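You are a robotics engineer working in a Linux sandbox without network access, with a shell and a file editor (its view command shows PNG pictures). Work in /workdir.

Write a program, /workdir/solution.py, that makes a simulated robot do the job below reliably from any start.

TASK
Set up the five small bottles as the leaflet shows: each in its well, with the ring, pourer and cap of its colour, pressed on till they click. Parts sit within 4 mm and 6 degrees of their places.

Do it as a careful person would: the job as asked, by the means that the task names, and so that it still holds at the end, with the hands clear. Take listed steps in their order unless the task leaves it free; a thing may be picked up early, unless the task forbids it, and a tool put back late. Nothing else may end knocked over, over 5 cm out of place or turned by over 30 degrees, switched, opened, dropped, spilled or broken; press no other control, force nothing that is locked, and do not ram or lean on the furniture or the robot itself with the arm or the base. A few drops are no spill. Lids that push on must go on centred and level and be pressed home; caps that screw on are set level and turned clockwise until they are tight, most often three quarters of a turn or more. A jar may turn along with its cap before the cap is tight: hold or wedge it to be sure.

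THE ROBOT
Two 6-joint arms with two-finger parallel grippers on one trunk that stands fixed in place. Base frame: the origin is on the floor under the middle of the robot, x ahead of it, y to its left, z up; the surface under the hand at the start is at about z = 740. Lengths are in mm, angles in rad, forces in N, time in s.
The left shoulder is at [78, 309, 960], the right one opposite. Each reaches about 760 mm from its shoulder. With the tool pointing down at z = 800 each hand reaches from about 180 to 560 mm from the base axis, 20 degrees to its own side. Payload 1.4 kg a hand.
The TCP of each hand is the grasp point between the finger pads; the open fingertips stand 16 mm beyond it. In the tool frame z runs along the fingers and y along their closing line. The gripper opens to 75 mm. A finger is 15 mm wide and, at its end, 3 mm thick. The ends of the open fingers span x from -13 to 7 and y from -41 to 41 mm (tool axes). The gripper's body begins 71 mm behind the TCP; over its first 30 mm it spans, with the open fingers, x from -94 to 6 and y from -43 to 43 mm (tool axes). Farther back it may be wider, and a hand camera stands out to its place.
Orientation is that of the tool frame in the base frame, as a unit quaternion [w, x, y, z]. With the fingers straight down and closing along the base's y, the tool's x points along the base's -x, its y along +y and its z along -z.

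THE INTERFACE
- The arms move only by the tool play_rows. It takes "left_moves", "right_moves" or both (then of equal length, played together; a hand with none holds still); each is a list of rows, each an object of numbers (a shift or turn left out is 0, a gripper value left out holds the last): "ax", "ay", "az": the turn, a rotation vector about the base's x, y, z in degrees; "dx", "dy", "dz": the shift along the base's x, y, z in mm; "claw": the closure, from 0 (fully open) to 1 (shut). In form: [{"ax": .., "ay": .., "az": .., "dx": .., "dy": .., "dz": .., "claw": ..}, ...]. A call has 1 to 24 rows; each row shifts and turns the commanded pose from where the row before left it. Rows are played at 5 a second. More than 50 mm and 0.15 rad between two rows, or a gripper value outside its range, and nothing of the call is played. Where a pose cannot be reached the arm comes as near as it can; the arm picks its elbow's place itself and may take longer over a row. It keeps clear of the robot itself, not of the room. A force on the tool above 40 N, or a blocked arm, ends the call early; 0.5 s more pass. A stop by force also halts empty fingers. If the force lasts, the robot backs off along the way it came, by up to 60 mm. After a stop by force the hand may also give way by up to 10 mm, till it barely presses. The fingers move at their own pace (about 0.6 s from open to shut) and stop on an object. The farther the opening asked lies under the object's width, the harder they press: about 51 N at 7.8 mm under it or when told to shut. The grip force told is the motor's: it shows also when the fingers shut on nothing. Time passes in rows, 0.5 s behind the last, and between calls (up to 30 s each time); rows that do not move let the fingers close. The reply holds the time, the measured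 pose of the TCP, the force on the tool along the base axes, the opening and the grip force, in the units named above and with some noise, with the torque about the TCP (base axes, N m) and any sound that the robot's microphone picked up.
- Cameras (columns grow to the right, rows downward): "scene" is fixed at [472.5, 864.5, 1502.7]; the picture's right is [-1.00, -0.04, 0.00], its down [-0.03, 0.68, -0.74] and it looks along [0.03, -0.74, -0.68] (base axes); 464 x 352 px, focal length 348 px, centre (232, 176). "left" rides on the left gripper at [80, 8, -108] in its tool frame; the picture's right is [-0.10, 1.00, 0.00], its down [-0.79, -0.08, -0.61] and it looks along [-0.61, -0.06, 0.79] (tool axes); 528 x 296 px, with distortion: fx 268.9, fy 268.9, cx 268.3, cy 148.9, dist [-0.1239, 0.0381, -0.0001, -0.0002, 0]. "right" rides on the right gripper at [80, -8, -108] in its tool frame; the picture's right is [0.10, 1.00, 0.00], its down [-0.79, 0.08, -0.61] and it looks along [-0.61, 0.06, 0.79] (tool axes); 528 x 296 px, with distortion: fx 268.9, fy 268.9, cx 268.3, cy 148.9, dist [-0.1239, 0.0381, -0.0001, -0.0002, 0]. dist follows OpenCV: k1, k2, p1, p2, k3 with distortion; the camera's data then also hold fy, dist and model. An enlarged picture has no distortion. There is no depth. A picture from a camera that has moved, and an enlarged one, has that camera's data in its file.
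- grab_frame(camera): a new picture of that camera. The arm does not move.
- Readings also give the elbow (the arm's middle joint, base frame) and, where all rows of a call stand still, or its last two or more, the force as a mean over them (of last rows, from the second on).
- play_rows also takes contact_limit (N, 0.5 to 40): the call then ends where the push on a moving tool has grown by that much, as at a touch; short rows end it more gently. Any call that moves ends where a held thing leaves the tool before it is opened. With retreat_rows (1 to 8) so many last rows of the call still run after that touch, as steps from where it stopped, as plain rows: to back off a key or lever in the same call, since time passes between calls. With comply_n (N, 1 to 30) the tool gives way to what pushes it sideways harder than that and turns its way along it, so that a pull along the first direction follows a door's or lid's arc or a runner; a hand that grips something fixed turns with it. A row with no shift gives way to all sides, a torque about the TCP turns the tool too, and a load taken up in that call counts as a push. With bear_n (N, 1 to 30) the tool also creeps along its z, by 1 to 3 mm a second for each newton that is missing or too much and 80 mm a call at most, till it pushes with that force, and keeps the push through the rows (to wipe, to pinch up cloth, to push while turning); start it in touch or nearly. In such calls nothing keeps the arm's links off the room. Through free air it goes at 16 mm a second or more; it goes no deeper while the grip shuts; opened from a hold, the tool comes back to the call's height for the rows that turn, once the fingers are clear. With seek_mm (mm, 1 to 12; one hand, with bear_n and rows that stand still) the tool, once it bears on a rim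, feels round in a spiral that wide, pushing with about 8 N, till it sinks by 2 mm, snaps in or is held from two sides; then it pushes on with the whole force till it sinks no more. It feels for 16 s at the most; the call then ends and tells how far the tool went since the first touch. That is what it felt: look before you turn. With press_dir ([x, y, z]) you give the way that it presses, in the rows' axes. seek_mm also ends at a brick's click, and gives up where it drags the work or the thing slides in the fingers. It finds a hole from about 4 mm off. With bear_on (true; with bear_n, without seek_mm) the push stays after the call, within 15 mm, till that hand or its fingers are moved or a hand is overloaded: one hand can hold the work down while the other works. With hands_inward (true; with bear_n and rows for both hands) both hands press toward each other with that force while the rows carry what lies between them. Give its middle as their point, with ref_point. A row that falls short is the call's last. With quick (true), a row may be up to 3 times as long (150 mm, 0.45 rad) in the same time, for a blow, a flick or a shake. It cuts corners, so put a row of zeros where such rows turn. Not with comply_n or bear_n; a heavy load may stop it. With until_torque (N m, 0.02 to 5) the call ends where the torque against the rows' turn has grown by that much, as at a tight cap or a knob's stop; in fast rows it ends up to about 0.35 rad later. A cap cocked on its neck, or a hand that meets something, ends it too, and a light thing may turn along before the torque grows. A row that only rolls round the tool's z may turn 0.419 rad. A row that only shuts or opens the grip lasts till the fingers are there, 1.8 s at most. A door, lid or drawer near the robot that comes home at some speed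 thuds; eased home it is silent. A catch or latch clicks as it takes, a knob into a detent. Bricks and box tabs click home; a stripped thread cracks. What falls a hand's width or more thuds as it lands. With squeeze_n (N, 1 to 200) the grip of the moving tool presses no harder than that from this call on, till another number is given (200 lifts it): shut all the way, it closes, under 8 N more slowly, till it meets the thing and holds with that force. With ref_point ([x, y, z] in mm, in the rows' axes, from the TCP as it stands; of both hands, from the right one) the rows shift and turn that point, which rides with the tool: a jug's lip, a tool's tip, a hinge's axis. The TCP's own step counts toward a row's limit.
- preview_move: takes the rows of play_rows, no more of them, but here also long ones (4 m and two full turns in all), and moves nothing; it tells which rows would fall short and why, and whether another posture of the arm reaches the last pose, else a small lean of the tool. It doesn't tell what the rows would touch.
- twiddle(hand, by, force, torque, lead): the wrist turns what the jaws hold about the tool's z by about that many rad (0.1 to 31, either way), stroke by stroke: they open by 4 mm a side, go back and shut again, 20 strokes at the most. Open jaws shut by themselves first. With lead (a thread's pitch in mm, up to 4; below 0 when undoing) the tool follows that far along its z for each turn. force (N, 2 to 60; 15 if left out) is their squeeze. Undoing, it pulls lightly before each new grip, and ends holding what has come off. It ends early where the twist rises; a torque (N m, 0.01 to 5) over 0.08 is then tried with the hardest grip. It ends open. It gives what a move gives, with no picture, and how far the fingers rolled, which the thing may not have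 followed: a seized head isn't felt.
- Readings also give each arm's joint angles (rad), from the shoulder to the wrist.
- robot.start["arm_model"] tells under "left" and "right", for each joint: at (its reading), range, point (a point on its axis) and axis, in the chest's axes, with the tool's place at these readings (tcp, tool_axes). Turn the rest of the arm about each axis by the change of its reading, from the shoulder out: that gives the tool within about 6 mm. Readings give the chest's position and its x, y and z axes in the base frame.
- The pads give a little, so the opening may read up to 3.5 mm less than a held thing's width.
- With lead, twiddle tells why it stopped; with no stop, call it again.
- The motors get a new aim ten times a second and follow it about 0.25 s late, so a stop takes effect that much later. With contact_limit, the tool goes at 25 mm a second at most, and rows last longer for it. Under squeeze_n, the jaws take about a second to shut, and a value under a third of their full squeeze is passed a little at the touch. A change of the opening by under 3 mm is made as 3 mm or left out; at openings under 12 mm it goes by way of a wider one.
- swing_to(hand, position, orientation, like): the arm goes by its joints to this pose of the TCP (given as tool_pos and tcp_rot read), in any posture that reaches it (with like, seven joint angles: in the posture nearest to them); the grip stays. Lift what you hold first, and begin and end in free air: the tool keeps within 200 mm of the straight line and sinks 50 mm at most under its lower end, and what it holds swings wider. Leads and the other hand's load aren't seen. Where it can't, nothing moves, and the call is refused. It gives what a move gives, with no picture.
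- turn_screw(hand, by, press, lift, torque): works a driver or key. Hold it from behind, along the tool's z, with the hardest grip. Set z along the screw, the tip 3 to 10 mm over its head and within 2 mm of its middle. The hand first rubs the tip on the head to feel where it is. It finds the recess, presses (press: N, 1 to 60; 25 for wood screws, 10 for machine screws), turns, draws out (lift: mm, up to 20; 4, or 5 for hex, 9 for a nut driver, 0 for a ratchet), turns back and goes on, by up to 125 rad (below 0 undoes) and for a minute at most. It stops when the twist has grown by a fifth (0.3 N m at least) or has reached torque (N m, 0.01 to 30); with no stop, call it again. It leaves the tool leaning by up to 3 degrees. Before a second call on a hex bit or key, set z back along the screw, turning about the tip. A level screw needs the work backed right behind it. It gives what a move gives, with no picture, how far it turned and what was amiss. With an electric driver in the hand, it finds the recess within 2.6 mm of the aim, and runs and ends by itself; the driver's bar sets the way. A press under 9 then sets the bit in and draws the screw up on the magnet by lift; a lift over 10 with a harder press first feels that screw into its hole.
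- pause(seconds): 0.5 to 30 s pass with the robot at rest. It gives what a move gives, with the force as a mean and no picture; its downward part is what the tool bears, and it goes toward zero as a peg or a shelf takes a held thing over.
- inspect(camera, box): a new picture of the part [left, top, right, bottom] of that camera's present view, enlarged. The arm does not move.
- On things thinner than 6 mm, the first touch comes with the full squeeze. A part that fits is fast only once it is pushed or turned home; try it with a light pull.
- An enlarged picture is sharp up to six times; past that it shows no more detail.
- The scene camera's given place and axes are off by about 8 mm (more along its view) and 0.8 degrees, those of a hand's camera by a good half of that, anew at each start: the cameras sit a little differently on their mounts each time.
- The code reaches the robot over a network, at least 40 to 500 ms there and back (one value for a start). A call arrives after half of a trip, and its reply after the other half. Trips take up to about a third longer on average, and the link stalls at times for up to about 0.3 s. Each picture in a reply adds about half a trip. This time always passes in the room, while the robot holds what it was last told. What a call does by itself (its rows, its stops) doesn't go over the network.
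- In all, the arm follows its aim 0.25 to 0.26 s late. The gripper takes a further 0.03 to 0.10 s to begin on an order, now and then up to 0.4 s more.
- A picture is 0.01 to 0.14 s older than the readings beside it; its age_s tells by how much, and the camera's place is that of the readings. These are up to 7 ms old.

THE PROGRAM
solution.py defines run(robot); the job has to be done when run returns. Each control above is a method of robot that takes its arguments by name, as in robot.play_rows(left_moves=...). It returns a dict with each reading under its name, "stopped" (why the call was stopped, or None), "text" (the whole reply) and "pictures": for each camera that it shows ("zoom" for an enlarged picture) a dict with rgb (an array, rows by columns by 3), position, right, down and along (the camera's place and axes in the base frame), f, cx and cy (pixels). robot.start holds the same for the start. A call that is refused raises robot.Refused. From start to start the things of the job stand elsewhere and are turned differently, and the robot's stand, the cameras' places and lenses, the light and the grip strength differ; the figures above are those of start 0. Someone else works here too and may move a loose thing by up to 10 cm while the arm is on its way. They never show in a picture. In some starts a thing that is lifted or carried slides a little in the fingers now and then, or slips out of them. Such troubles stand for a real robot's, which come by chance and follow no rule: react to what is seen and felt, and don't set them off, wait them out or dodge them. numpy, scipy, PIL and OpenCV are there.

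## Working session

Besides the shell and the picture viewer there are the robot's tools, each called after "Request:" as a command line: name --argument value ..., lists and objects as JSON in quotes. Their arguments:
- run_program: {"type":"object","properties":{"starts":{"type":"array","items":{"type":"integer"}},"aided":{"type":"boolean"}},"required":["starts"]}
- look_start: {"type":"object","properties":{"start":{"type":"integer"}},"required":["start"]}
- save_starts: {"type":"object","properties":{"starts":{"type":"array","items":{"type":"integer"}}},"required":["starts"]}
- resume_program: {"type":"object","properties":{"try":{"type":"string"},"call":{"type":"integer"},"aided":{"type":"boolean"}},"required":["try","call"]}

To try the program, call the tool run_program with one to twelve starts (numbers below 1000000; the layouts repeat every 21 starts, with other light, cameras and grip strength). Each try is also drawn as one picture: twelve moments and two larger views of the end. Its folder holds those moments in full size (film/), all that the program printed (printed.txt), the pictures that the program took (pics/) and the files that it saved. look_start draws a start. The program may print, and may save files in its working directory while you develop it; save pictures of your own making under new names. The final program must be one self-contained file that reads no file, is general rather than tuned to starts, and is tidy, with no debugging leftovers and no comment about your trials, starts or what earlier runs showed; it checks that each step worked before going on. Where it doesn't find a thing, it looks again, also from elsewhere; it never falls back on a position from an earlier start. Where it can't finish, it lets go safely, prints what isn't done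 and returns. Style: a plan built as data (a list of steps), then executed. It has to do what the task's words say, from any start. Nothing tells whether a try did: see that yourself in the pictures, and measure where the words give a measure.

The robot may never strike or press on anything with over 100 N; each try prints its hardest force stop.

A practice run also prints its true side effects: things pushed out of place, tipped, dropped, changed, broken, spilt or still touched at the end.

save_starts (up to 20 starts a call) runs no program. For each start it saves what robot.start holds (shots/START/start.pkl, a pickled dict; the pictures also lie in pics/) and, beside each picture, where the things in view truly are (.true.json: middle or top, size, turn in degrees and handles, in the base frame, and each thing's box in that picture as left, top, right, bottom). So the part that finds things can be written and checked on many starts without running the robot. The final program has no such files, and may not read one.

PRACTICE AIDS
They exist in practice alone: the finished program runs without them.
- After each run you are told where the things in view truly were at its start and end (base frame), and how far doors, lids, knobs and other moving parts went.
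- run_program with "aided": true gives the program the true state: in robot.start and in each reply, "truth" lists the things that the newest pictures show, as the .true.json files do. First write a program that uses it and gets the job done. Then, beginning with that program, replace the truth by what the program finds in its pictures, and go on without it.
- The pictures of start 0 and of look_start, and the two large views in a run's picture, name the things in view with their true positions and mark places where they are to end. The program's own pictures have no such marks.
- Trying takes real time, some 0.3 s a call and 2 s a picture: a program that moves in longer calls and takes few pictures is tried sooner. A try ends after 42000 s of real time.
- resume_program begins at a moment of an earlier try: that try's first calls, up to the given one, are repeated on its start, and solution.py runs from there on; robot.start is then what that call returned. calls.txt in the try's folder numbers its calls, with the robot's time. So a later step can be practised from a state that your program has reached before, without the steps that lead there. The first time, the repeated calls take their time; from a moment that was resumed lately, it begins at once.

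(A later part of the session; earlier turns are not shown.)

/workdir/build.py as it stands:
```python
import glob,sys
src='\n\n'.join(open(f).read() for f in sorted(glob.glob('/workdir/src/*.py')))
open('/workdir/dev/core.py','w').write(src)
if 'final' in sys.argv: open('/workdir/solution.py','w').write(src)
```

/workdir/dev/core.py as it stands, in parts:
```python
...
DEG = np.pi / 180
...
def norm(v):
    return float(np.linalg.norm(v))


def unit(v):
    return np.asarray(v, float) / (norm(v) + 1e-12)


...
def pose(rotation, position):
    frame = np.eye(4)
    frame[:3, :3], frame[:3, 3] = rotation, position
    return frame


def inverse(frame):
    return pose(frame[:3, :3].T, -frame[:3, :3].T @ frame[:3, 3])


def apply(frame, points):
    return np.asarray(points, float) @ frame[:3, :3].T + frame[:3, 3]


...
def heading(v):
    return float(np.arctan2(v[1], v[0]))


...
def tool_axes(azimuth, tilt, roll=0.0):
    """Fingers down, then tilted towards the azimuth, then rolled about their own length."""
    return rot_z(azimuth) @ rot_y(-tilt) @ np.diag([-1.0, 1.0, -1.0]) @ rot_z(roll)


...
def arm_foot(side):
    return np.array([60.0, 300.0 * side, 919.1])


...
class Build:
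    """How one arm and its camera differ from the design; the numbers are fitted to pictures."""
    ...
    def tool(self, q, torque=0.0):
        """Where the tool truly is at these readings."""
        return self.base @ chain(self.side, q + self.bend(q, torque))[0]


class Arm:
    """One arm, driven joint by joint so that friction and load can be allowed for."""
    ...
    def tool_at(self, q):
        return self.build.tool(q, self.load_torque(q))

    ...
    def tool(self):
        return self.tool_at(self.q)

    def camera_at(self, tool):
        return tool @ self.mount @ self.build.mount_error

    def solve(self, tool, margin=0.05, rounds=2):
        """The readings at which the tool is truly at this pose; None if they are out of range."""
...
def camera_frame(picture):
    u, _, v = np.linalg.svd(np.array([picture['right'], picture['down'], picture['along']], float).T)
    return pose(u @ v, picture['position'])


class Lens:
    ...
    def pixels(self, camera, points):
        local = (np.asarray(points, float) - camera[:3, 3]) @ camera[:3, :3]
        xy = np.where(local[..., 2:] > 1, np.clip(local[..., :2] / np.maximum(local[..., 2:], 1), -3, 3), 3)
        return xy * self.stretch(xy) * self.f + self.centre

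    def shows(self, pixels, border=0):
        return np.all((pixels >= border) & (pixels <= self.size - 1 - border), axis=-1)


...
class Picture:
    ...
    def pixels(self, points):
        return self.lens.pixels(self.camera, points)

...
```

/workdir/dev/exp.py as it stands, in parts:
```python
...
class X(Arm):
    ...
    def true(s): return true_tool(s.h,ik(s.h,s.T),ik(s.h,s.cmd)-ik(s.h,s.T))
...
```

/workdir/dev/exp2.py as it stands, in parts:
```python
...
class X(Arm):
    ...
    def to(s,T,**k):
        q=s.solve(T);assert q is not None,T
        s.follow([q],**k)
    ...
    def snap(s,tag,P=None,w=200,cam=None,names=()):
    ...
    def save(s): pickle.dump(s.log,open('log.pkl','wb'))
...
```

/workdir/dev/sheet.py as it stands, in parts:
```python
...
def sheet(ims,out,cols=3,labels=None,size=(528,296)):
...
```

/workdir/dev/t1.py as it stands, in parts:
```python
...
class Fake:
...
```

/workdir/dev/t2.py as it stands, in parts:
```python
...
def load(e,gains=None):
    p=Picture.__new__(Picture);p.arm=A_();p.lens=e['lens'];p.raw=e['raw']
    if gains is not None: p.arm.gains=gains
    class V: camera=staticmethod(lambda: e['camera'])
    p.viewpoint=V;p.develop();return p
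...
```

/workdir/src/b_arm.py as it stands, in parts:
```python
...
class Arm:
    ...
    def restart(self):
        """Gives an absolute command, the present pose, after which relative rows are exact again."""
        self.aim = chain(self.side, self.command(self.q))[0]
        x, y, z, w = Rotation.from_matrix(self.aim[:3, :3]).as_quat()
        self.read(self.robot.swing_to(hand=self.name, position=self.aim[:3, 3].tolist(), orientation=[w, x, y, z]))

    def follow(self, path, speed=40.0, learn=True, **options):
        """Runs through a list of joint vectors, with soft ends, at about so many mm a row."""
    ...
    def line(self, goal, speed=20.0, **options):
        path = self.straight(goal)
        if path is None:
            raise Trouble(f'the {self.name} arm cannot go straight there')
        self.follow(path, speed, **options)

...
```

```bash
cd /workdir && cat dev/exp2.py dev/rec.py dev/sv.py dev/t1.py dev/t3.py dev/sheet.py dev/rk2.py dev/cal0.py; cat solution.py
```

```text
import sys;sys.path.insert(0,'/workdir/dev')
from core import *
import pickle
from cal0 import CAL,pix
np.set_printoptions(precision=2,suppress=True,linewidth=200)
class X(Arm):
    log=[]
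    def __init__(s,robot,name,dq=None):
        now=robot.start;s.start=robot.start=pickle.load(open('/workdir/shots/0/start.pkl','rb'))
        super().__init__(robot,name);c=CAL[name];robot.start=now;s.read(now);s.reply=now
        s.aim=chain(s.side,s.q+(0 if dq is None else np.radians(dq)))[0]
        s.build=Build(s.side,np.r_[np.radians(c['off']),np.radians(c['g'][1:5])/1e3,c['base'],np.radians(c['baser']),c['mp'],np.radians(c['mr'])])
    def az(s,p): return heading(np.array(p)-arm_foot(s.side))
    def to(s,T,**k):
        q=s.solve(T);assert q is not None,T
        s.follow([q],**k)
    def say(s,tag):
        T=s.tool;r=s.reply;extra=[l for l in r['text'].split('\n') if not l.startswith(('left_','right_','chest','time_s','left joints','right joints'))]
        print(tag,'t',r['time_s'],'p',T[:3,3],'tilt %.1f'%(angle(T[:3,2],-UP)/DEG),'dq',(joints_for(s.side,s.aim)-s.q)/DEG,'F',s.force,'gap',s.gap,extra or '')
    def snap(s,tag,P=None,w=200,cam=None,names=()):
        cam=cam or s.name
        if P is None: r=s.robot.grab_frame(camera=cam)
        else:
            if cam=='scene': p=s.start['pictures']['scene']
            else:
                C=s.camera_at(s.tool);p=dict(s.start['pictures'][cam],position=C[:3,3],right=C[:3,0],down=C[:3,1],along=C[:3,2])
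            u,v=pix(p,np.array(P,float))[0];H,W=p['rgb'].shape[:2];hh=w*H/W;u=np.clip(u,w/2,W-w/2);v=np.clip(v,hh/2,H-hh/2)
            r=s.robot.inspect(camera=cam,box=[int(u-w/2),int(v-hh/2),int(u+w/2),int(v+hh/2)])
        p=list(r['pictures'].values())[0];T={t['name']:t for t in r.get('truth') or []}
        s.log.append(dict(tag=tag,h=s.name,cam=cam,pic=p,q=s.q.copy(),gap=s.gap,tool=s.tool,truth=T))
        out=[]
        for n in names:
            t=[t for k,t in T.items() if n in k];out.append(np.array(t[0]['centre']) if t else None)
            if t: print('   truth',tag,t[0]['name'],t[0]['centre'],'tilt',t[0]['tilt'],t[0]['foot_top_z'])
        return out
    def save(s): pickle.dump(s.log,open('log.pkl','wb'))
    def drop(s,dz,rows=4):
        d=np.zeros(6);d[1]=dz/abs(jacobian(s.side,s.q)[2,1]);q=s.q.copy()
        s.send([s.command(q+d*k/rows,np.sign(d)) for k in range(0,rows+1)])
def up(T,d): return shifted(T,UP*d)
def back(T,d): return shifted(T,-T[:3,2]*d)
def lying_grasp(f,h,t0,beyond):
    """tool pose for a lying part: top toward tool -x, lean t0"""
    az=heading(f.axis);R=tool_axes(az,t0)
    return pose(R,f.origin+h*f.axis-beyond*R[:,2])
def zoomfit(a,colour,guess,shift=8,swing=.2,rise=.2,reach=8,beside=(),tag='z',extra=None):
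    cam=a.camera_at(a.tool);pts=rim_points(guess)
    if extra is not None: pts=np.vstack([pts,extra])
    pic=Picture(a,zoom_box(a.lens,a.lens.pixels(cam,pts),1.6))
    f=refind(pic,colour,guess,shift,swing,rise,reach,beside)
    if f: f=refind(pic,colour,f,shift,swing,rise,2.,beside)
    a.log.append(dict(tag=tag,h=a.name,q=a.q.copy(),gap=a.gap,raw=pic.raw,lens=pic.lens,camera=pic.camera,fit=f,guess=guess,colour=colour))
    if f: print('   fit',tag,f.kind,f.origin,'axis',f.axis,'mis %.2f cov %.0f'%(f.misfit,f.covered),'sd',np.sqrt(np.diag(f.spread)))
    else: print('   fit',tag,'none')
    return f,pic
def moved(T,f): return Fit(f.kind,apply(T,f.origin),T[:3,:3]@f.axis)
def chatty(robot,all=False):
    f=robot.play_rows
    def g(**k):
        r=f(**k);extra=[l for l in r['text'].split('\n') if l.strip() and not l.startswith(('left_','right_','chest','time_s','left joints','right joints'))]
        if extra or all: print('   >>',r['time_s'],len(k.get('left_moves') or k.get('right_moves')),extra)
        return r
    robot.play_rows=g
def look(a,colour,guess,border=2.2):
    cam=a.camera_at(a.tool);pic=Picture(a,zoom_box(a.lens,a.lens.pixels(cam,rim_points(guess)),border))
    r=[recognise(pic,m,lambda p,c:[TABLE],2.,(guess.kind,)) for m in pic.blobs(colour,150)]
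    sc,f=max(r,key=lambda x:x[0]);print('   look %.2f'%sc,f.origin,f.axis,'az %.0f'%(heading(f.axis)/DEG),'mis %.2f'%f.misfit)
    return f
import pickle,cv2,numpy as np
class Rec:
    """records every call with its reply"""
    def __init__(s,robot): s.r=robot;s.start=robot.start;s.Refused=robot.Refused;s.log=[]
    def __getattr__(s,name):
        def call(**k):
            r=getattr(s.r,name)(**k);e=dict(r)
            e['pictures']={c:dict(p,rgb=cv2.imencode('.png',np.asarray(p['rgb']))[1]) for c,p in (r.get('pictures') or {}).items()}
            s.log.append((name,k,e));return r
        return call
    def save(s): pickle.dump((s.start,s.log),open('rec.pkl','wb'))
def unpack(e): return dict(e,pictures={c:dict(p,rgb=cv2.imdecode(p['rgb'],1)) for c,p in e['pictures'].items()})
import sys;sys.path.insert(0,'/workdir/dev')
from core import *
np.set_printoptions(precision=2,suppress=True,linewidth=200)
SURVEY=np.array([(-36,8,98,77,90,-10),(-34,26,70,60,96,25),(-8,21,79,52,76,-35),(-4,12,92,70,112,75),(20,29,68,57,98,30),(48,31,65,68,80,-25),(62,15,91,78,92,13),(22,-3,112,82,70,-60)])*DEG
PARK=np.array([-55,-15,108,69,90,0])*DEG
if __name__=='__main__':
    import pickle
    from t1 import Fake
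    x,y=np.meshgrid(np.arange(900,100,-2.),np.arange(800,-800,-2.),indexing='ij');G=np.stack([x,y,0*x+745],2);ims=[]
    for h in SIDES:
        L=Arm(Fake(pickle.load(open('shots/0/start.pkl','rb'))),h);n=0*x
        for q in SURVEY:
            T=L.tool_at(q);print(T[:3,3],angle(T[:3,2],-UP)/DEG);C=L.camera_at(T);p=L.lens.pixels(C,G)
            n+=L.lens.shows(p,15)&((p[...,1]<110)|(np.abs(p[...,0]-270)>85+(p[...,1]-110)*.75))&(np.linalg.norm(G-C[:3,3],axis=2)<650)
        im=cv2.applyColorMap((np.minimum(n,5)*50).astype(np.uint8),cv2.COLORMAP_JET)
        for s in (1,-1):
            for r in (150,500,700): cv2.circle(im,(int((800-300*s)/2),420),r//2,(255,255,255),1)
        ims.append(im)
    cv2.imwrite('pics/sheet.png',np.vstack(ims))
import sys;sys.path.insert(0,'/workdir/dev')
from exp2 import *
import time
class Fake:
    def __init__(s,st): s.start=st
    def inspect(s,**k): return {'pictures':{'zoom':s.p}}
    def grab_frame(s,camera): return {'pictures':{camera:s.p}}
def show(pic,fits):
    im=np.clip(pic.raw*pic.arm.gains,0,255).astype(np.uint8).copy()
    u,v=np.meshgrid(np.arange(im.shape[1]),np.arange(im.shape[0]));px=np.c_[u.ravel(),v.ravel()]
    for f,txt in fits:
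        P=pic.pixels(rim_points(f));lo=P.min(0)-6;hi=P.max(0)+6;k=np.all((px>lo)&(px<hi),1)
        if k.sum()==0: continue
        m=np.zeros(im.shape[:2],np.uint8).ravel();ids=np.flatnonzero(k)
        for c in np.array_split(ids,1+len(ids)//5000): m[c]=outside(f.kind,pic.camera,f.origin,f.axis,pic.lens.rays(px[c]))[0]<0
        cv2.drawContours(im,cv2.findContours(m.reshape(im.shape[:2]),cv2.RETR_LIST,cv2.CHAIN_APPROX_NONE)[0],-1,(255,255,0),1)
        cv2.putText(im,txt,tuple(np.clip(lo,(0,12),(400,280)).astype(int).tolist()),0,.42,(0,0,0),3);cv2.putText(im,txt,tuple(np.clip(lo,(0,12),(400,280)).astype(int).tolist()),0,.42,(0,255,255),1)
    return im
if __name__=='__main__':
    from sheet import sheet
    rb=Fake(pickle.load(open('shots/0/start.pkl','rb')));A={h:X(rb,h) for h in SIDES};ims=[]
    for e in pickle.load(open('runs/018_start0/log.pkl','rb'))[1:]:
        a=A[e['h']];a.q=e['q'];rb.p=e['pic'];pic=Picture(a,[0,0,1,1]);fits=[]
        for c in COLOURS:
            for m in pic.blobs(c,150):
                t=time.time();sc,f=recognise(pic,m,lambda p,c:[TABLE],2.)
                if f: print(e['tag'],c,f.kind,'%.2f %.2f'%(sc,f.misfit),f.origin,f.middle,'az %.0f rise %.1f'%(heading(f.axis)/DEG,np.arcsin(f.axis[2])/DEG),'%.2fs'%(time.time()-t));fits.append((f,'%s %.2f'%(f.kind,sc)))
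        ims.append(show(pic,fits))
    sheet(ims,'pics/sheet.png',3)
import sys;sys.path.insert(0,'/workdir/dev')
from t2 import *
def tips(raw,guess,r):
    v=cv2.GaussianBlur(raw.astype(np.float32),(0,0),.7);grey=(v.max(2)<95)&(v.max(2)-v.min(2)<22)
    lab,n=ndimage.label(cv2.morphologyEx(grey.astype(np.uint8),cv2.MORPH_OPEN,np.ones((3,3))));out=[]
    for g in guess:
        l=lab[int(min(g[1]+3*r,raw.shape[0]-1)),:];us=np.flatnonzero(l);l=l[us[np.abs(us-g[0]).argmin()]]
        m=(lab==l);m[:,:max(0,int(g[0]-2*r))]=0;m[:,int(g[0]+2*r):]=0
        top=np.flatnonzero(m.any(1))[0];out.append([np.flatnonzero(m[top+2]).mean(),top-.5])
    return np.array(out)
rb=Fake(pickle.load(open('shots/0/start.pkl','rb')));L=X(rb,'left')
for run in ('024','025','026','027'):
  for e in pickle.load(open(f'runs/{run}_start0/log.pkl','rb')):
    if e.get('cam','left')!='left' or e['h']!='left': continue
    if 'pic' in e:
        rb.p=e['pic'];L.q=e['q'];p=Picture(L,[0,0,1,1]);raw,lens,cam=p.raw,p.lens,p.camera
    else: raw,lens,cam=e['raw'],e['lens'],e['camera']
    M=inverse(L.tool_at(e['q']))@cam;w=e['gap']/2+1
    g=lens.pixels(M,[[6,-w,15],[6,w,15]])
    try: t=tips(raw,g,lens.f/150*3)
    except Exception as x: continue
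    r=np.c_[lens.rays(t),[1,1]]@M[:3,:3].T;P=M[:3,3]+r/r[:,2:]*(15-M[2,3])
    print(run,e['tag'],e['gap'],P.round(2).tolist(),'width-gap %.2f'%(P[1,1]-P[0,1]-e['gap']))
    if run=='027' and e['gap']!=0 or run=='027':
        f=Fit('pourer',np.array([562,13,901.]),UP);f=refind(p,'green',f,8,.05,.05,10,[Fit('ring',np.array([562,13,872.]),UP)])
        if f: print('    ',f.origin,f.axis,f.misfit,'tool',moved(inverse(L.tool),f).origin)
import sys,glob
from PIL import Image,ImageDraw
def sheet(ims,out,cols=3,labels=None,size=(528,296)):
    W=Image.new('RGB',(size[0]*cols,size[1]*((len(ims)+cols-1)//cols)))
    for i,im in enumerate(ims):
        im=Image.open(im).convert('RGB') if isinstance(im,str) else Image.fromarray(im)
        k=min(size[0]/im.width,size[1]/im.height)
        if abs(k-1)>1e-3: im=im.resize((int(im.width*k),int(im.height*k)),Image.LANCZOS)
        if labels: ImageDraw.Draw(im).text((3,2),str(labels[i]),fill=(255,255,0),stroke_width=1,stroke_fill=(0,0,0))
        W.paste(im,(size[0]*(i%cols),size[1]*(i//cols)))
    W.save(out)
if __name__=='__main__':
    fs=sorted(glob.glob(sys.argv[1]+'/pics/*.png'))
    lo=int(sys.argv[2]) if len(sys.argv)>2 else 1; hi=int(sys.argv[3]) if len(sys.argv)>3 else 99999
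    fs=[f for f in fs if lo<=int(f.split('/')[-1].split('_')[0])<=hi]
    cols=int(sys.argv[4]) if len(sys.argv)>4 else 3
    w=int(sys.argv[5]) if len(sys.argv)>5 else 528
    sheet(fs,'/workdir/pics/sheet.png',cols,[f.split('/')[-1][:-4] for f in fs],(w,w*296//528))
    print(len(fs))
import sys;sys.path.insert(0,'/workdir/dev')
from cal0 import *
from unw import unwarp
log=[e for e in pickle.load(open('runs/007_start0/log.pkl','rb')) if e['tag']=='cal']
V=[(View(e['pic']),true_cam(e)) for e in log]
def model(p):
    x,y,yaw,z,hl,hw,off,pitch,R,dx,zs=p;P=[];N=[]
    for t in np.linspace(-.95,.95,20):
        for s in(1,-1): P.append([t*hl,s*hw,zs]);N.append([0,s,0])
    for t in np.linspace(-.6,.6,5):
        for s in(1,-1): P.append([s*hl,t*hw,zs]);N.append([s,0,0])
    for k in range(-2,3):
        for t in np.linspace(0,2*np.pi,16,endpoint=False): P.append([dx+k*pitch+R*np.cos(t),off+R*np.sin(t),0]);N.append([-np.cos(t),-np.sin(t),0])
    M=Rz(yaw/100);return np.array(P)@M.T+[x,y,z],np.array(N,float)@M.T
d=np.radians(-107);p=np.array([545-15*np.cos(d)+16*np.sin(d),75-15*np.sin(d)-16*np.cos(d),np.radians(-105.3)*100,766,180,13.5,45,72,26.5,0,0.3]);p0=p.copy()
for it,rng in enumerate([5,4,3,2,2]):
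    P,N=model(p);M=[]
    for v,T in V:
        c=(P-T[:3,3])@T[:3,:3];k=np.flatnonzero((c[:,2]>100)&(np.abs(c[:,:2]/c[:,2:]).max(1)<1.2)&(c[:,2]<520))
        if not len(k): continue
        u=v.proj(P[k],T);t=v.proj(P[k]+np.cross(N[k],[0,0,1]),T)-u;n=np.c_[t[:,1],-t[:,0]]/np.linalg.norm(t,axis=1)[:,None];n*=np.sign(((v.proj(P[k]+N[k],T)-u)*n).sum(1))[:,None]
        s=np.arange(-rng,rng+.1,.25);S=(u[:,None]+n[:,None]*s[:,None]).astype(np.float32);g=cv2.remap(v.img.mean(2),S[...,0],S[...,1],cv2.INTER_LINEAR)
        dg=g[:,:-4]-g[:,4:];j=dg.argmax(1);good=(dg.max(1)>np.where(k<50,30,12))&(j>0)&(j<dg.shape[1]-1)&(u[:,0]>8)&(u[:,0]<520)&(u[:,1]>8)&((u[:,1]<115)|((u[:,1]<200)&(np.abs(u[:,0]-275)>150)))
        M.append((v,T,k[good],(u+n*s[j+2,None])[good],n[good]))
    def fun(p):
        P,_=model(p);return np.concatenate([((v.proj(P[k],T)-u)*n).sum(1) for v,T,k,u,n in M if len(k)]+[(p-p0)*.1])
    s=least_squares(fun,p,loss='soft_l1',f_scale=.5);p=s.x;print(p,len(s.fun),np.median(np.abs(s.fun)))
P=np.array([[p[9]+k*p[7],p[6],0] for k in range(-2,3)])@Rz(p[2]/100).T+[p[0],p[1],p[3]];print(P)
ims=[];cand=[]
for X in ([478,210,740],[584,357,740],[551,459,740],[493,-267,740],[563,-225,740]):
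    for i,(v,T) in enumerate(V):
        c=(np.array([X,np.add(X,[0,0,154])])-T[:3,3])@T[:3,:3]
        if (c[:,2]<80).any() or np.abs(c[:,:2]/c[:,2:]).max()>1.2: continue
        u=v.proj(np.array([X,np.add(X,[0,0,154])]),T)
        if ((u[:,0]>15)&(u[:,0]<513)&(u[:,1]>10)&((u[:,1]<125)|((u[:,1]<280)&(np.abs(u[:,0]-275)>170)))).all(): cand.append((-np.linalg.norm(u[0]-u[1])+(T[2,3]-900)*.3,i,X))
for _,i,X in sorted(cand)[:3]:
    v,T=V[i];ims.append(unwarp(v,(X-T[:3,3])@T[:3,:3],T[2,:3],-10,170,30,k=7,grid=10))
cv2.imwrite('pics/sheet.png',np.vstack(ims)[...,::-1])
import sys;sys.path.insert(0,'/workdir/dev')
from ba2 import *
CAL={'left':dict(off=[0.17,-0.33,0.61,-2.82,1.32,0.77],mp=[-2.73,-1.47,-10.94],mr=[0.08,-0.11,-0.06],g=[0,0.05,-0.01,0.35,1.11,0],fr=[-0.14,-0.01,-0.02,-0.04,-0.05,-0.04],base=[-8.87,-2.76,1.29],baser=[-0.21,-0.76,-0.02],tool=[0.13,-0.04,0.01]),
'right':dict(off=[-0.27,-0.64,2.04,-3.34,-0.75,-3.08],mp=[-3.57,1.41,-6.26],mr=[0,-0.14,0.01],g=[0,0.06,-0.2,0.63,0.75,0],fr=[-0.13,-0.03,0,-0.01,-0.09,-0.05],base=[-10.24,2.68,2.16],baser=[-0.05,-0.61,-0.03],tool=[-0.1,-0.15,-1.48])}
def true_tool(h,q,dq=np.zeros(6)):
    p={k:np.array(v,float) for k,v in CAL[h].items()}
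    qq=q+np.radians(p['off']+p['g']*grav(h,q)+p['fr']*np.tanh(dq/.003));b=np.array([60,300*SIDE[h],919])
    return pose(np.eye(3),b)@pose(rot(np.radians(p['baser'])),p['base'])@pose(np.eye(3),-b)@fk(h,qq)@pose(rot(np.radians(p['tool'])),[0,0,0])
def true_cam(e):
    h=e['h'];q=readq(e['r'],h);p=CAL[h]
    return true_tool(h,q,ik(h,e['cmd'])-q)@np.linalg.inv(fk(h,q))@View(e['pic']).T@pose(rot(np.radians(p['mr'])),p['mp'])
def ortho(e,z,o,yaw,w,hh,k=3):
    v=View(e['pic']);T=true_cam(e);a,b=np.meshgrid(np.arange(-w,w,1/k),np.arange(-hh,hh,1/k))
    X=np.stack([o[0]+a*np.cos(yaw)+b*np.sin(yaw),o[1]+a*np.sin(yaw)-b*np.cos(yaw),0*a+z],-1);uv=v.proj(X,T).astype(np.float32)
    im=cv2.remap(v.rgb,uv[...,0],uv[...,1],cv2.INTER_CUBIC)
    for t in range(-w,w):
        if t%20==0: im[::4,(t+w)*k]=(255,255,0);cv2.putText(im,str(t),((t+w)*k,12),0,.4,(255,255,0))
    for t in range(-hh,hh):
        if t%20==0: im[(t+hh)*k,::4]=(255,255,0);cv2.putText(im,str(-t),(0,(t+hh)*k),0,.4,(255,255,0))
    return im
if __name__=='__main__':
    log=pickle.load(open('runs/008_start0/log.pkl','rb'));l5=pickle.load(open('runs/005_start0/log.pkl','rb'))
    ims=[ortho(e,z,(545,75),np.radians(-107),230,70) for e,z in [(log[20],770),(log[21],770),(l5[-2],770)]]
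    ims.append(ortho(log[13],765,(345,-165),np.radians(-107),230,50))
    cv2.imwrite('pics/sheet.png',np.vstack(ims)[...,::-1])
import sys;sys.path.insert(0,'/workdir/dev')
from exp2 import *
def run(robot):
    chatty(robot)
    L=X(robot,'left')
    try: L.restart();go(L)
    finally: L.save()
def go(L):
    W=np.array([562,13,745.5]);a=L.az(W);N=['cordial','green pourer','green dust','green neck']
    L.set_gap(70);L.line(pose(tool_axes(a,72*DEG),np.r_[W[:2],908]-40*level(a)));L.snap('k',W+[0,0,128],130);L.snap('k',W+[0,0,165],130)
    L.line(pose(tool_axes(a,72*DEG),np.r_[W[:2],955]-40*level(a)));L.snap('k',W+[0,0,165],130)
    for tilt in range(20,60):
        Rm=tool_axes(a,tilt*DEG);G=pose(Rm,np.r_[W[:2],918+12]-3*level(a)-Rm@[7,0,15])
        if L.solve(up(G,10)) is not None: break
    print('tilt',tilt)
    L.line(shifted(G,-25*level(a)));L.set_gap(36);L.line(G,speed=6);L.say('at');L.snap('k',W+[0,0,185],200)
    L.set_gap(0);L.say('closed');L.snap('k',W+[0,0,185],200,names=N)
    for F in range(6,38,2):
        L.push(L.q,-F*UP,(2,0,12));L.say('push%d'%F)
        if 'heard' in L.reply['text']: break
    L.snap('k',W+[0,0,185],200,names=N)
    L.push(L.q,0*UP);L.say('relax');L.set_gap(60);L.line(shifted(G,-30*level(a)));L.snap('m',W+[0,0,170],78,cam='scene',names=N)
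    L.line(pose(tool_axes(a,72*DEG),np.r_[W[:2],955]-40*level(a)));L.snap('k',W+[0,0,165],130)
```

View /workdir/start0/pics/000_scene.png

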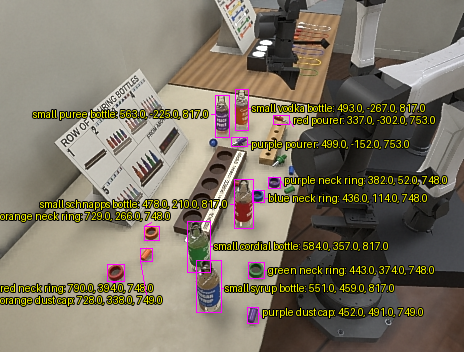

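```bash
cd /workdir && ls shots/1 shots/1/pics && python3 -c "
import sys;sys.path.insert(0,'dev')
from sheet import sheet
import pickle,numpy as np
ims=[np.asarray(pickle.load(open(f'shots/{i}/start.pkl','rb'))['pictures']['scene']['rgb']) for i in range(1,13)]
sheet(ims,'pics/sheet.png',4,list(range(1,13)),(464,352))
"; python3 -c "
import json;d=json.load(open('shots/1/pics/000_scene.true.json'));print(json.dumps(d)[:1500])"
```

```text
shots/1:
pics
start.pkl

shots/1/pics:
000_left.json
000_left.png
000_left.true.json
000_right.json
000_right.png
000_right.true.json
000_scene.json
000_scene.png
000_scene.true.json
{"time_s": 0.0, "things": [{"name": "small vodka bottle", "centre": [486.0, -243.0, 817.0], "size": [50.0, 50.0, 154.0], "yaw": -44.0, "tilt": 0, "foot_top_z": [740.0, 894.0], "box": [260, 84, 275, 121]}, {"name": "orange neck ring", "centre": [455.0, 228.0, 748.0], "size": [38.0, 36.0, 16.0], "yaw": 133.0, "tilt": 0, "foot_top_z": [740.0, 756.0], "box": [233, 209, 245, 222]}, {"name": "small schnapps bottle", "centre": [440.0, 337.0, 817.0], "size": [50.0, 50.0, 154.0], "yaw": 8.0, "tilt": 0, "foot_top_z": [740.0, 894.0], "box": [225, 220, 243, 256]}, {"name": "red neck ring", "centre": [651.0, 580.0, 748.0], "size": [38.0, 36.0, 16.0], "yaw": 92.0, "tilt": 0, "foot_top_z": [740.0, 756.0], "box": [125, 297, 141, 313]}, {"name": "small puree bottle", "centre": [325.0, 62.0, 817.0], "size": [50.0, 50.0, 154.0], "yaw": 103.0, "tilt": 0, "foot_top_z": [740.0, 894.0], "box": [282, 155, 302, 192]}, {"name": "purple neck ring", "centre": [620.0, -113.0, 748.0], "size": [38.0, 36.0, 16.0], "yaw": -10.0, "tilt": 0, "foot_top_z": [740.0, 756.0], "box": [219, 126, 229, 136]}, {"name": "small cordial bottle", "centre": [500.0, 511.0, 817.0], "size": [50.0, 50.0, 154.0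], "yaw": 53.0, "tilt": 0, "foot_top_z": [740.0, 894.0], "box": [181, 274, 204, 307]}, {"name": "green neck ring", "centre": [420.0, 450.0, 748.0], "size": [38.0, 36.0, 16.0], "yaw": 138.0, "tilt": 0, "foot_top_z": [740.0, 756.0], "box": [222, 277, 236, 292]}, {"name": "small syrup bottle", "centre": [771.0, 411.0, 817.0], 
```

View /workdir/pics/sheet.png

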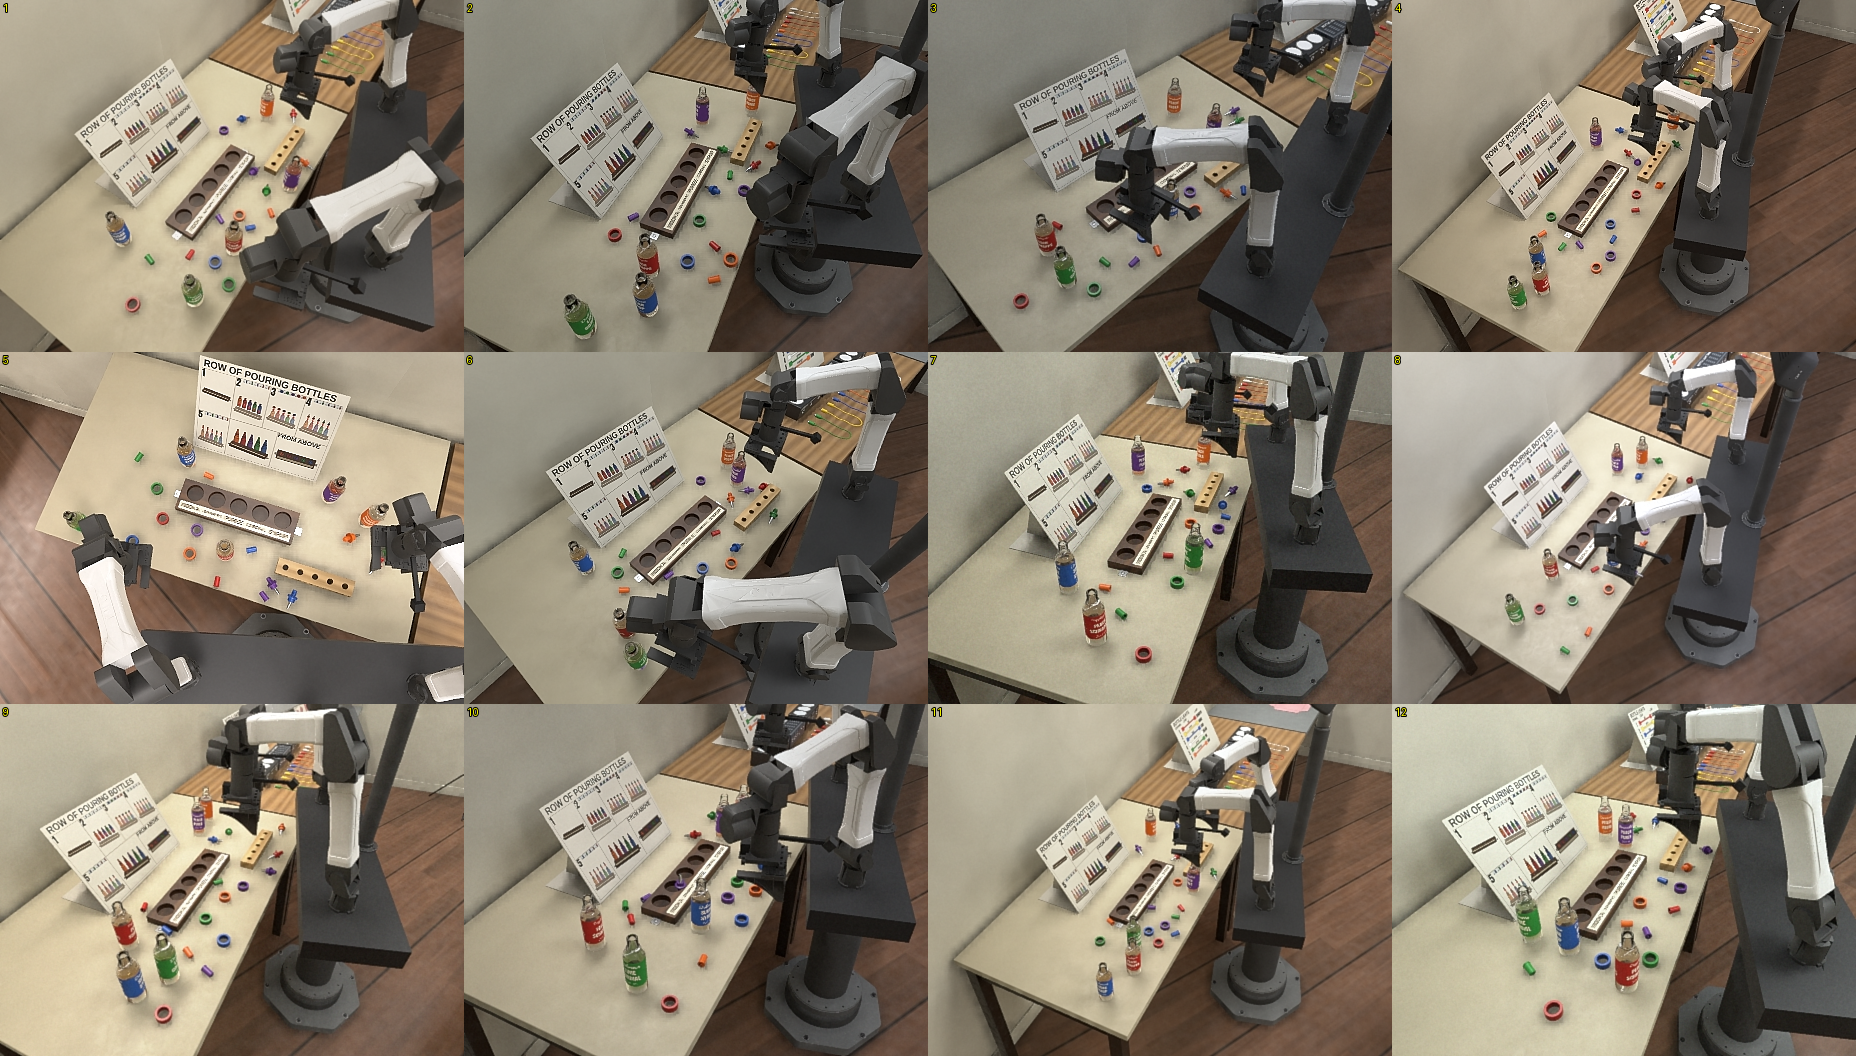

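```bash
cd /workdir && cat > solution.py <<'E'
import sys;sys.path.insert(0,'/workdir/dev')
from exp2 import *
def run(robot):
    R=X(robot,'right');L=X(robot,'left');R.restart();L.restart()
    R.follow([np.array([-55,-15,108,69,90,0])*DEG])
    for az,tilt,roll,r,z in [(0,50,0,480,1000),(0,50,90,480,1000),(0,0,0,400,960),(0,0,90,400,960),(0,90,0,560,1000),(0,90,-90,560,1000)]:
        L.to(pose(tool_axes(az*DEG,tilt*DEG,roll*DEG),[60+r,300,z]))
        L.snap('h',apply(L.tool,[-20,0,-110]),260,cam='scene')
    L.save()
E
python3 build.py
```

```text
(no output)
```

Request:
run_program --starts '[0]'

```text
start 0: the program crashed; ended at 11 s after 7 calls; force stops 0; side effects: none; picture: runs/030_start0/film.png
truly, at the start (base frame, mm): small vodka bottle middle [493.0, -267.0, 817.0], turned 54.0 degrees; orange neck ring middle [729.0, 266.0, 748.0], turned 53.0 degrees; small schnapps bottle middle [478.0, 210.0, 817.0], turned 88.0 degrees; red neck ring middle [790.0, 394.0, 748.0], turned -34.0 degrees; small puree bottle middle [563.0, -225.0, 817.0], turned 180.0 degrees; purple neck ring middle [382.0, 52.0, 748.0], turned -104.0 degrees; small cordial bottle middle [584.0, 357.0, 817.0], turned 92.0 degrees; green neck ring middle [443.0, 374.0, 748.0], turned -179.0 degrees; small syrup bottle middle [551.0, 459.0, 817.0], turned -14.0 degrees; blue neck ring middle [436.0, 114.0, 748.0], turned -150.0 degrees; orange pourer middle [269.0, -133.0, 752.0], turned 102.0 degrees; orange dust cap middle [728.0, 338.0, 749.0], turned 66.0 degrees; red pourer middle [337.0, -302.0, 753.0], turned 111.0 degrees; red dust cap middle [490.0, 65.0, 749.0], turned 176.0 degrees; purple pourer middle [499.0, -152.0, 753.0], turned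 -172.0 degrees; purple dust cap middle [452.0, 491.0, 749.0], turned 74.0 degrees
truly, at the end (base frame, mm): small vodka bottle middle [493.0, -267.0, 817.0], turned 54.0 degrees; orange neck ring middle [729.0, 266.0, 748.0], turned 53.0 degrees; small schnapps bottle middle [478.0, 210.0, 817.0], turned 88.0 degrees; red neck ring middle [790.0, 394.0, 748.0], turned -34.0 degrees; small puree bottle middle [563.0, -225.0, 817.0], turned 180.0 degrees; purple neck ring middle [382.0, 52.0, 748.0], turned -104.0 degrees; small cordial bottle middle [584.0, 357.0, 817.0], turned 92.0 degrees; green neck ring middle [443.0, 374.0, 748.0], turned -179.0 degrees; small syrup bottle middle [551.0, 459.0, 817.0], turned -14.0 degrees; blue neck ring middle [436.0, 114.0, 748.0], turned -150.0 degrees; orange pourer middle [269.0, -133.0, 752.0], turned 102.0 degrees; orange dust cap middle [728.0, 338.0, 749.0], turned 66.0 degrees; red dust cap middle [490.0, 65.0, 749.0], turned 176.0 degrees; purple dust cap middle [452.0, 491.0, 749.0], turned 74.0 degrees; green pourer middle [359.0, -49.0, 752.0], turned 7.0 degrees; green dust cap middle [337.0, 86.0, 749.0], turned 32.0 degrees
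Traceback (most recent call last):
  File "solution.py", line 7, in run
    L.to(pose(tool_axes(az*DEG,tilt*DEG,roll*DEG),[60+r,300,z]))
    ~~~~^^^^^^^^^^^^^^^^^^^^^^^^^^^^^^^^^^^^^^^^^^^^^^^^^^^^^^^^
  File "/workdir/dev/exp2.py", line 15, in to
    q=s.solve(T);assert q is not None,T
                        ^^^^^^^^^^^^^
AssertionError: [[ -1.   0.   0. 460.]
 [  0.   1.   0. 300.]
 [  0.   0.  -1. 960.]
 [  0.   0.   0.   1.]]
```

```bash
cd /workdir && ls runs/030_start0/pics && cat > dev/t4.py <<'E'
import sys,json;sys.path.insert(0,'/workdir/dev')
from exp2 import *
from sheet import sheet
import glob
ims=[]
for f,(az,tilt,roll,r,z) in zip(sorted(glob.glob('runs/030_start0/pics/*zoom.png')),[(0,50,0,480,1000),(0,50,90,480,1000)]):
    j=json.load(open(f[:-4]+'.json'));im=cv2.imread(f)[...,::-1].copy()
    k=2;im=cv2.resize(im,None,fx=k,fy=k,interpolation=cv2.INTER_CUBIC)
    p=dict(j,rgb=im);C=camera_frame(p);L=Lens(p)
    T=pose(tool_axes(az*DEG,tilt*DEG,roll*DEG),[60+r,300,z])
    def box(lo,hi,c):
        P=np.array(list(itertools.product(*zip(lo,hi))));U=(L.pixels(C,apply(T,P))*k).astype(int)
        for a in range(8):
            for b in (1,2,4):
                if a^b>a: cv2.line(im,tuple(U[a].tolist()),tuple(U[a^b].tolist()),c,1)
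    box((-94,-43,-101),(6,43,-71),(255,255,0));box((-13,-41,0),(7,41,16),(0,255,0));box((68,-4,-120),(92,20,-96),(255,0,0));box((-74,-35,-200),(-14,35,-101),(0,255,255))
    ims.append(im)
sheet(ims,'pics/sheet.png',2,size=(928,704))
E
python3 dev/t4.py
```

```text
000_left.json
000_left.png
000_right.json
000_right.png
000_scene.json
000_scene.png
006_zoom.json
006_zoom.png
008_zoom.json
008_zoom.png
```

View /workdir/pics/sheet.png

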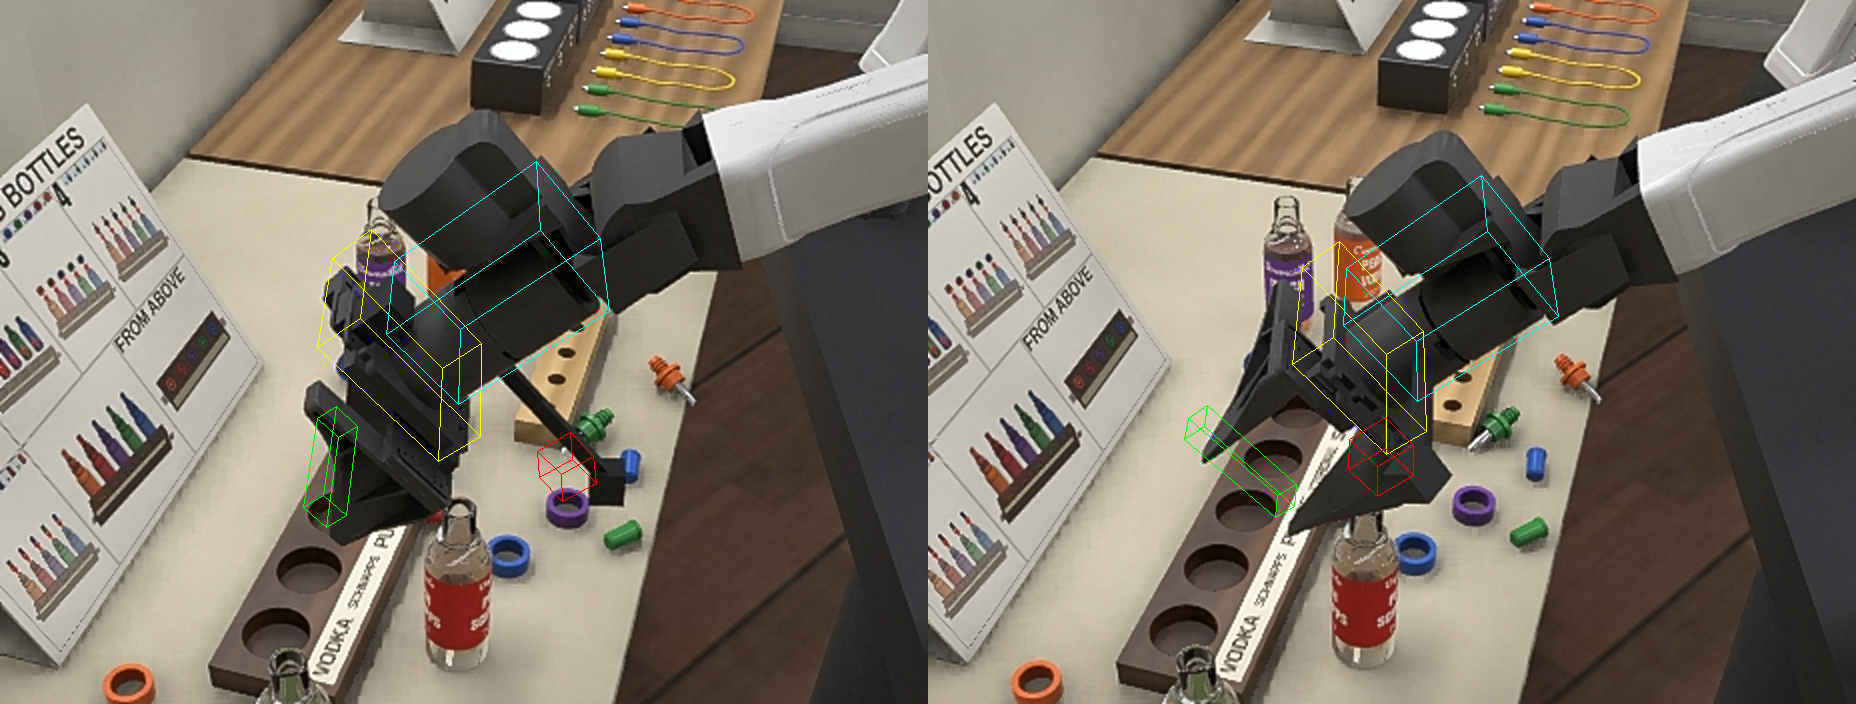

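```bash
cd /workdir && cat > dev/sv.py <<'E'
import sys;sys.path.insert(0,'/workdir/dev')
from core import *
import pickle
from t1 import Fake
np.set_printoptions(precision=2,suppress=True,linewidth=200)
rng=np.random.default_rng(1)
L=Arm(Fake(pickle.load(open('shots/0/start.pkl','rb'))),'left')
HAND=np.array([(7,41,16),(7,-41,16),(-94,55,-71),(-94,-55,-71),(6,55,-71),(6,-55,-71),(105,9,-124),(92,9,-108),(92,25,-124),(92,-8,-124)])
az,r=np.meshgrid(np.arange(-64,62,2.)*DEG,np.arange(150,790,16.));G=np.stack([60+r*np.cos(az),300+r*np.sin(az),0*r+748],2).reshape(-1,3)
k=G[:,0]>190;G=G[k];W=(r.ravel()[k]/500)*np.where(r.ravel()[k]>690,.5,1)
marks=G[rng.choice(len(G),60,p=W/W.sum(),replace=False)]
def vis(C,G):
    p=L.lens.pixels(C,G);d=np.linalg.norm(G-C[:3,3],axis=1);el=(C[2,3]-G[:,2])/d
    ok=L.lens.shows(p,16)&((p[...,1]<100)|(np.abs(p[...,0]-270)>95+(p[...,1]-110)*.75))
    return ok*np.clip((720-d)/250,0,1)*np.clip((el-.3)/.25,0,1)
n=len(Build.USUAL);B=[Build(1,Build.USUAL+p*Build.SPREAD) for p in np.vstack([np.zeros(n),1e-3*np.eye(n)])]
def info(q):
    F=np.array([b.tool(q)@L.mount@b.mount_error for b in B]);I=np.zeros((n+3*len(marks),)*2)
    for i in np.flatnonzero(vis(F[0],marks)>.2):
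        pt=apply(inverse(F[0]),marks[i]);P=F[:,:3,:3]@pt+F[:,:3,3];ray=unit(P[0]-F[0,:3,3]);side=unit(np.cross(ray,F[0,:3,1]))
        t=np.array([side/.9,np.cross(ray,side)/.7,ray/(1+.015*norm(pt))]);S=np.zeros((3,len(I)));S[:,:n]=t@(P[1:]-P[0]).T/1e-3;S[:,n+3*i:n+3*i+3]=-t
        I+=S.T@S*.25
    return I
cands=[]
while len(cands)<900:
    q=np.array([rng.uniform(-60,65),rng.uniform(-25,50),rng.uniform(40,125),rng.uniform(-10,80),rng.uniform(60,120),rng.uniform(-95,95)])*DEG
    T=L.tool_at(q);P=apply(T,HAND)
    if P[:,2].min()<945 or P[:,0].min()<170 or np.hypot(P[:,0]-60,P[:,1]-300).max()>500 or P[:,1].min()<-120: continue
    if np.hypot(P[:,0]-60,P[:,1]-300).min()<150: continue
    v=vis(L.camera_at(T),G)
    if v@W<.1*W.sum(): continue
    cands.append((q,v,info(q).astype(np.float32)))
# task poses
S=[]
for _ in range(200):
    i=rng.integers(len(marks));m=marks[i];a=heading(m-arm_foot(1));tilt,z,roll=[(50,890,0),(50,890,0),(10,755,rng.uniform(-90,90)),(35,755,rng.uniform(-40,40))][rng.integers(4)]
    q=L.solve(pose(tool_axes(a,tilt*DEG,roll*DEG),np.r_[m[:2],z]))
    if q is None: continue
    P=np.array([b.tool(q)[:3,3] for b in B]);s=np.zeros((3,n+3*len(marks)));s[:,:n]=(P[1:]-P[0]).T/1e-3;s[:2,n+3*i:n+3*i+2]=-np.eye(2)
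    s[:,Build.MOUNT.start:Build.MOUNT.start+3]=0;S.append(s)
S=np.vstack(S);Q=S.T@S/len(S)*3
I0=np.diag(np.r_[np.ones(n),np.tile([1/9,1/9,.5],len(marks))]);I0[range(16,19),range(16,19)]=30
def score(I,v): return (W@(1-np.exp(-1.3*v)))/W.sum()-.06*np.sqrt(np.sum(np.linalg.inv(I)*Q))
N=int(sys.argv[1]);sel=[]
for it in range(N*3):
    if len(sel)==N: sel.pop(0)
    I=I0+sum(cands[i][2] for i in sel);v=sum(cands[i][1] for i in sel)
    sub=sorted(range(len(cands)),key=lambda i:-W@(1-np.exp(-1.3*(v+cands[i][1]))))[:200]
    sel.append(max(sub,key=lambda i:score(I+cands[i][2],v+cands[i][1])))
I=I0+sum(cands[i][2] for i in sel);v=sum(cands[i][1] for i in sel)
print('cover',W@(1-np.exp(-1.3*v))/W.sum(),'err',np.sqrt(np.sum(np.linalg.inv(I)*Q)),'sd',np.sqrt(np.diag(np.linalg.inv(I)))[:n])
qs=sorted([tuple(np.round(cands[i][0]/DEG).astype(int).tolist()) for i in sel]);print(qs)
im=np.zeros((400,700,3),np.uint8)
for g,c in zip(G,cv2.applyColorMap(np.minimum(v*50,255).astype(np.uint8)[None],cv2.COLORMAP_JET)[0]): cv2.circle(im,(int(350-(g[1]-300)/2),int(430-g[0]/2)),6,c.tolist(),-1)
cv2.imwrite('pics/sheet.png',im)
E
time python3 dev/sv.py 12
```

```text
cover 0.9136454313633005 err 2.4869471288593403 sd [0.53 0.34 0.4  0.11 0.02 0.09 0.52 0.79 0.39 0.71 0.15 0.15 0.61 0.17 0.18 0.86 0.16 0.16 0.13 0.27 0.44 0.77]
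[(-52, 24, 68, 77, 100, -85), (-32, 16, 79, 77, 85, 0), (-30, 21, 75, 79, 92, -47), (-28, -2, 123, 1, 84, 67), (-9, 8, 98, 71, 77, 40), (-3, 6, 94, 49, 92, 3), (4, 4, 98, 72, 96, -35), (5, 9, 81, 80, 98, -16), (16, -3, 102, 72, 100, 31), (23, 32, 66, 76, 96, -14), (37, 4, 97, 72, 77, 83), (49, 25, 59, 72, 112, 8)]
real	0m15.139s
user	0m14.191s
sys	0m0.920s
```

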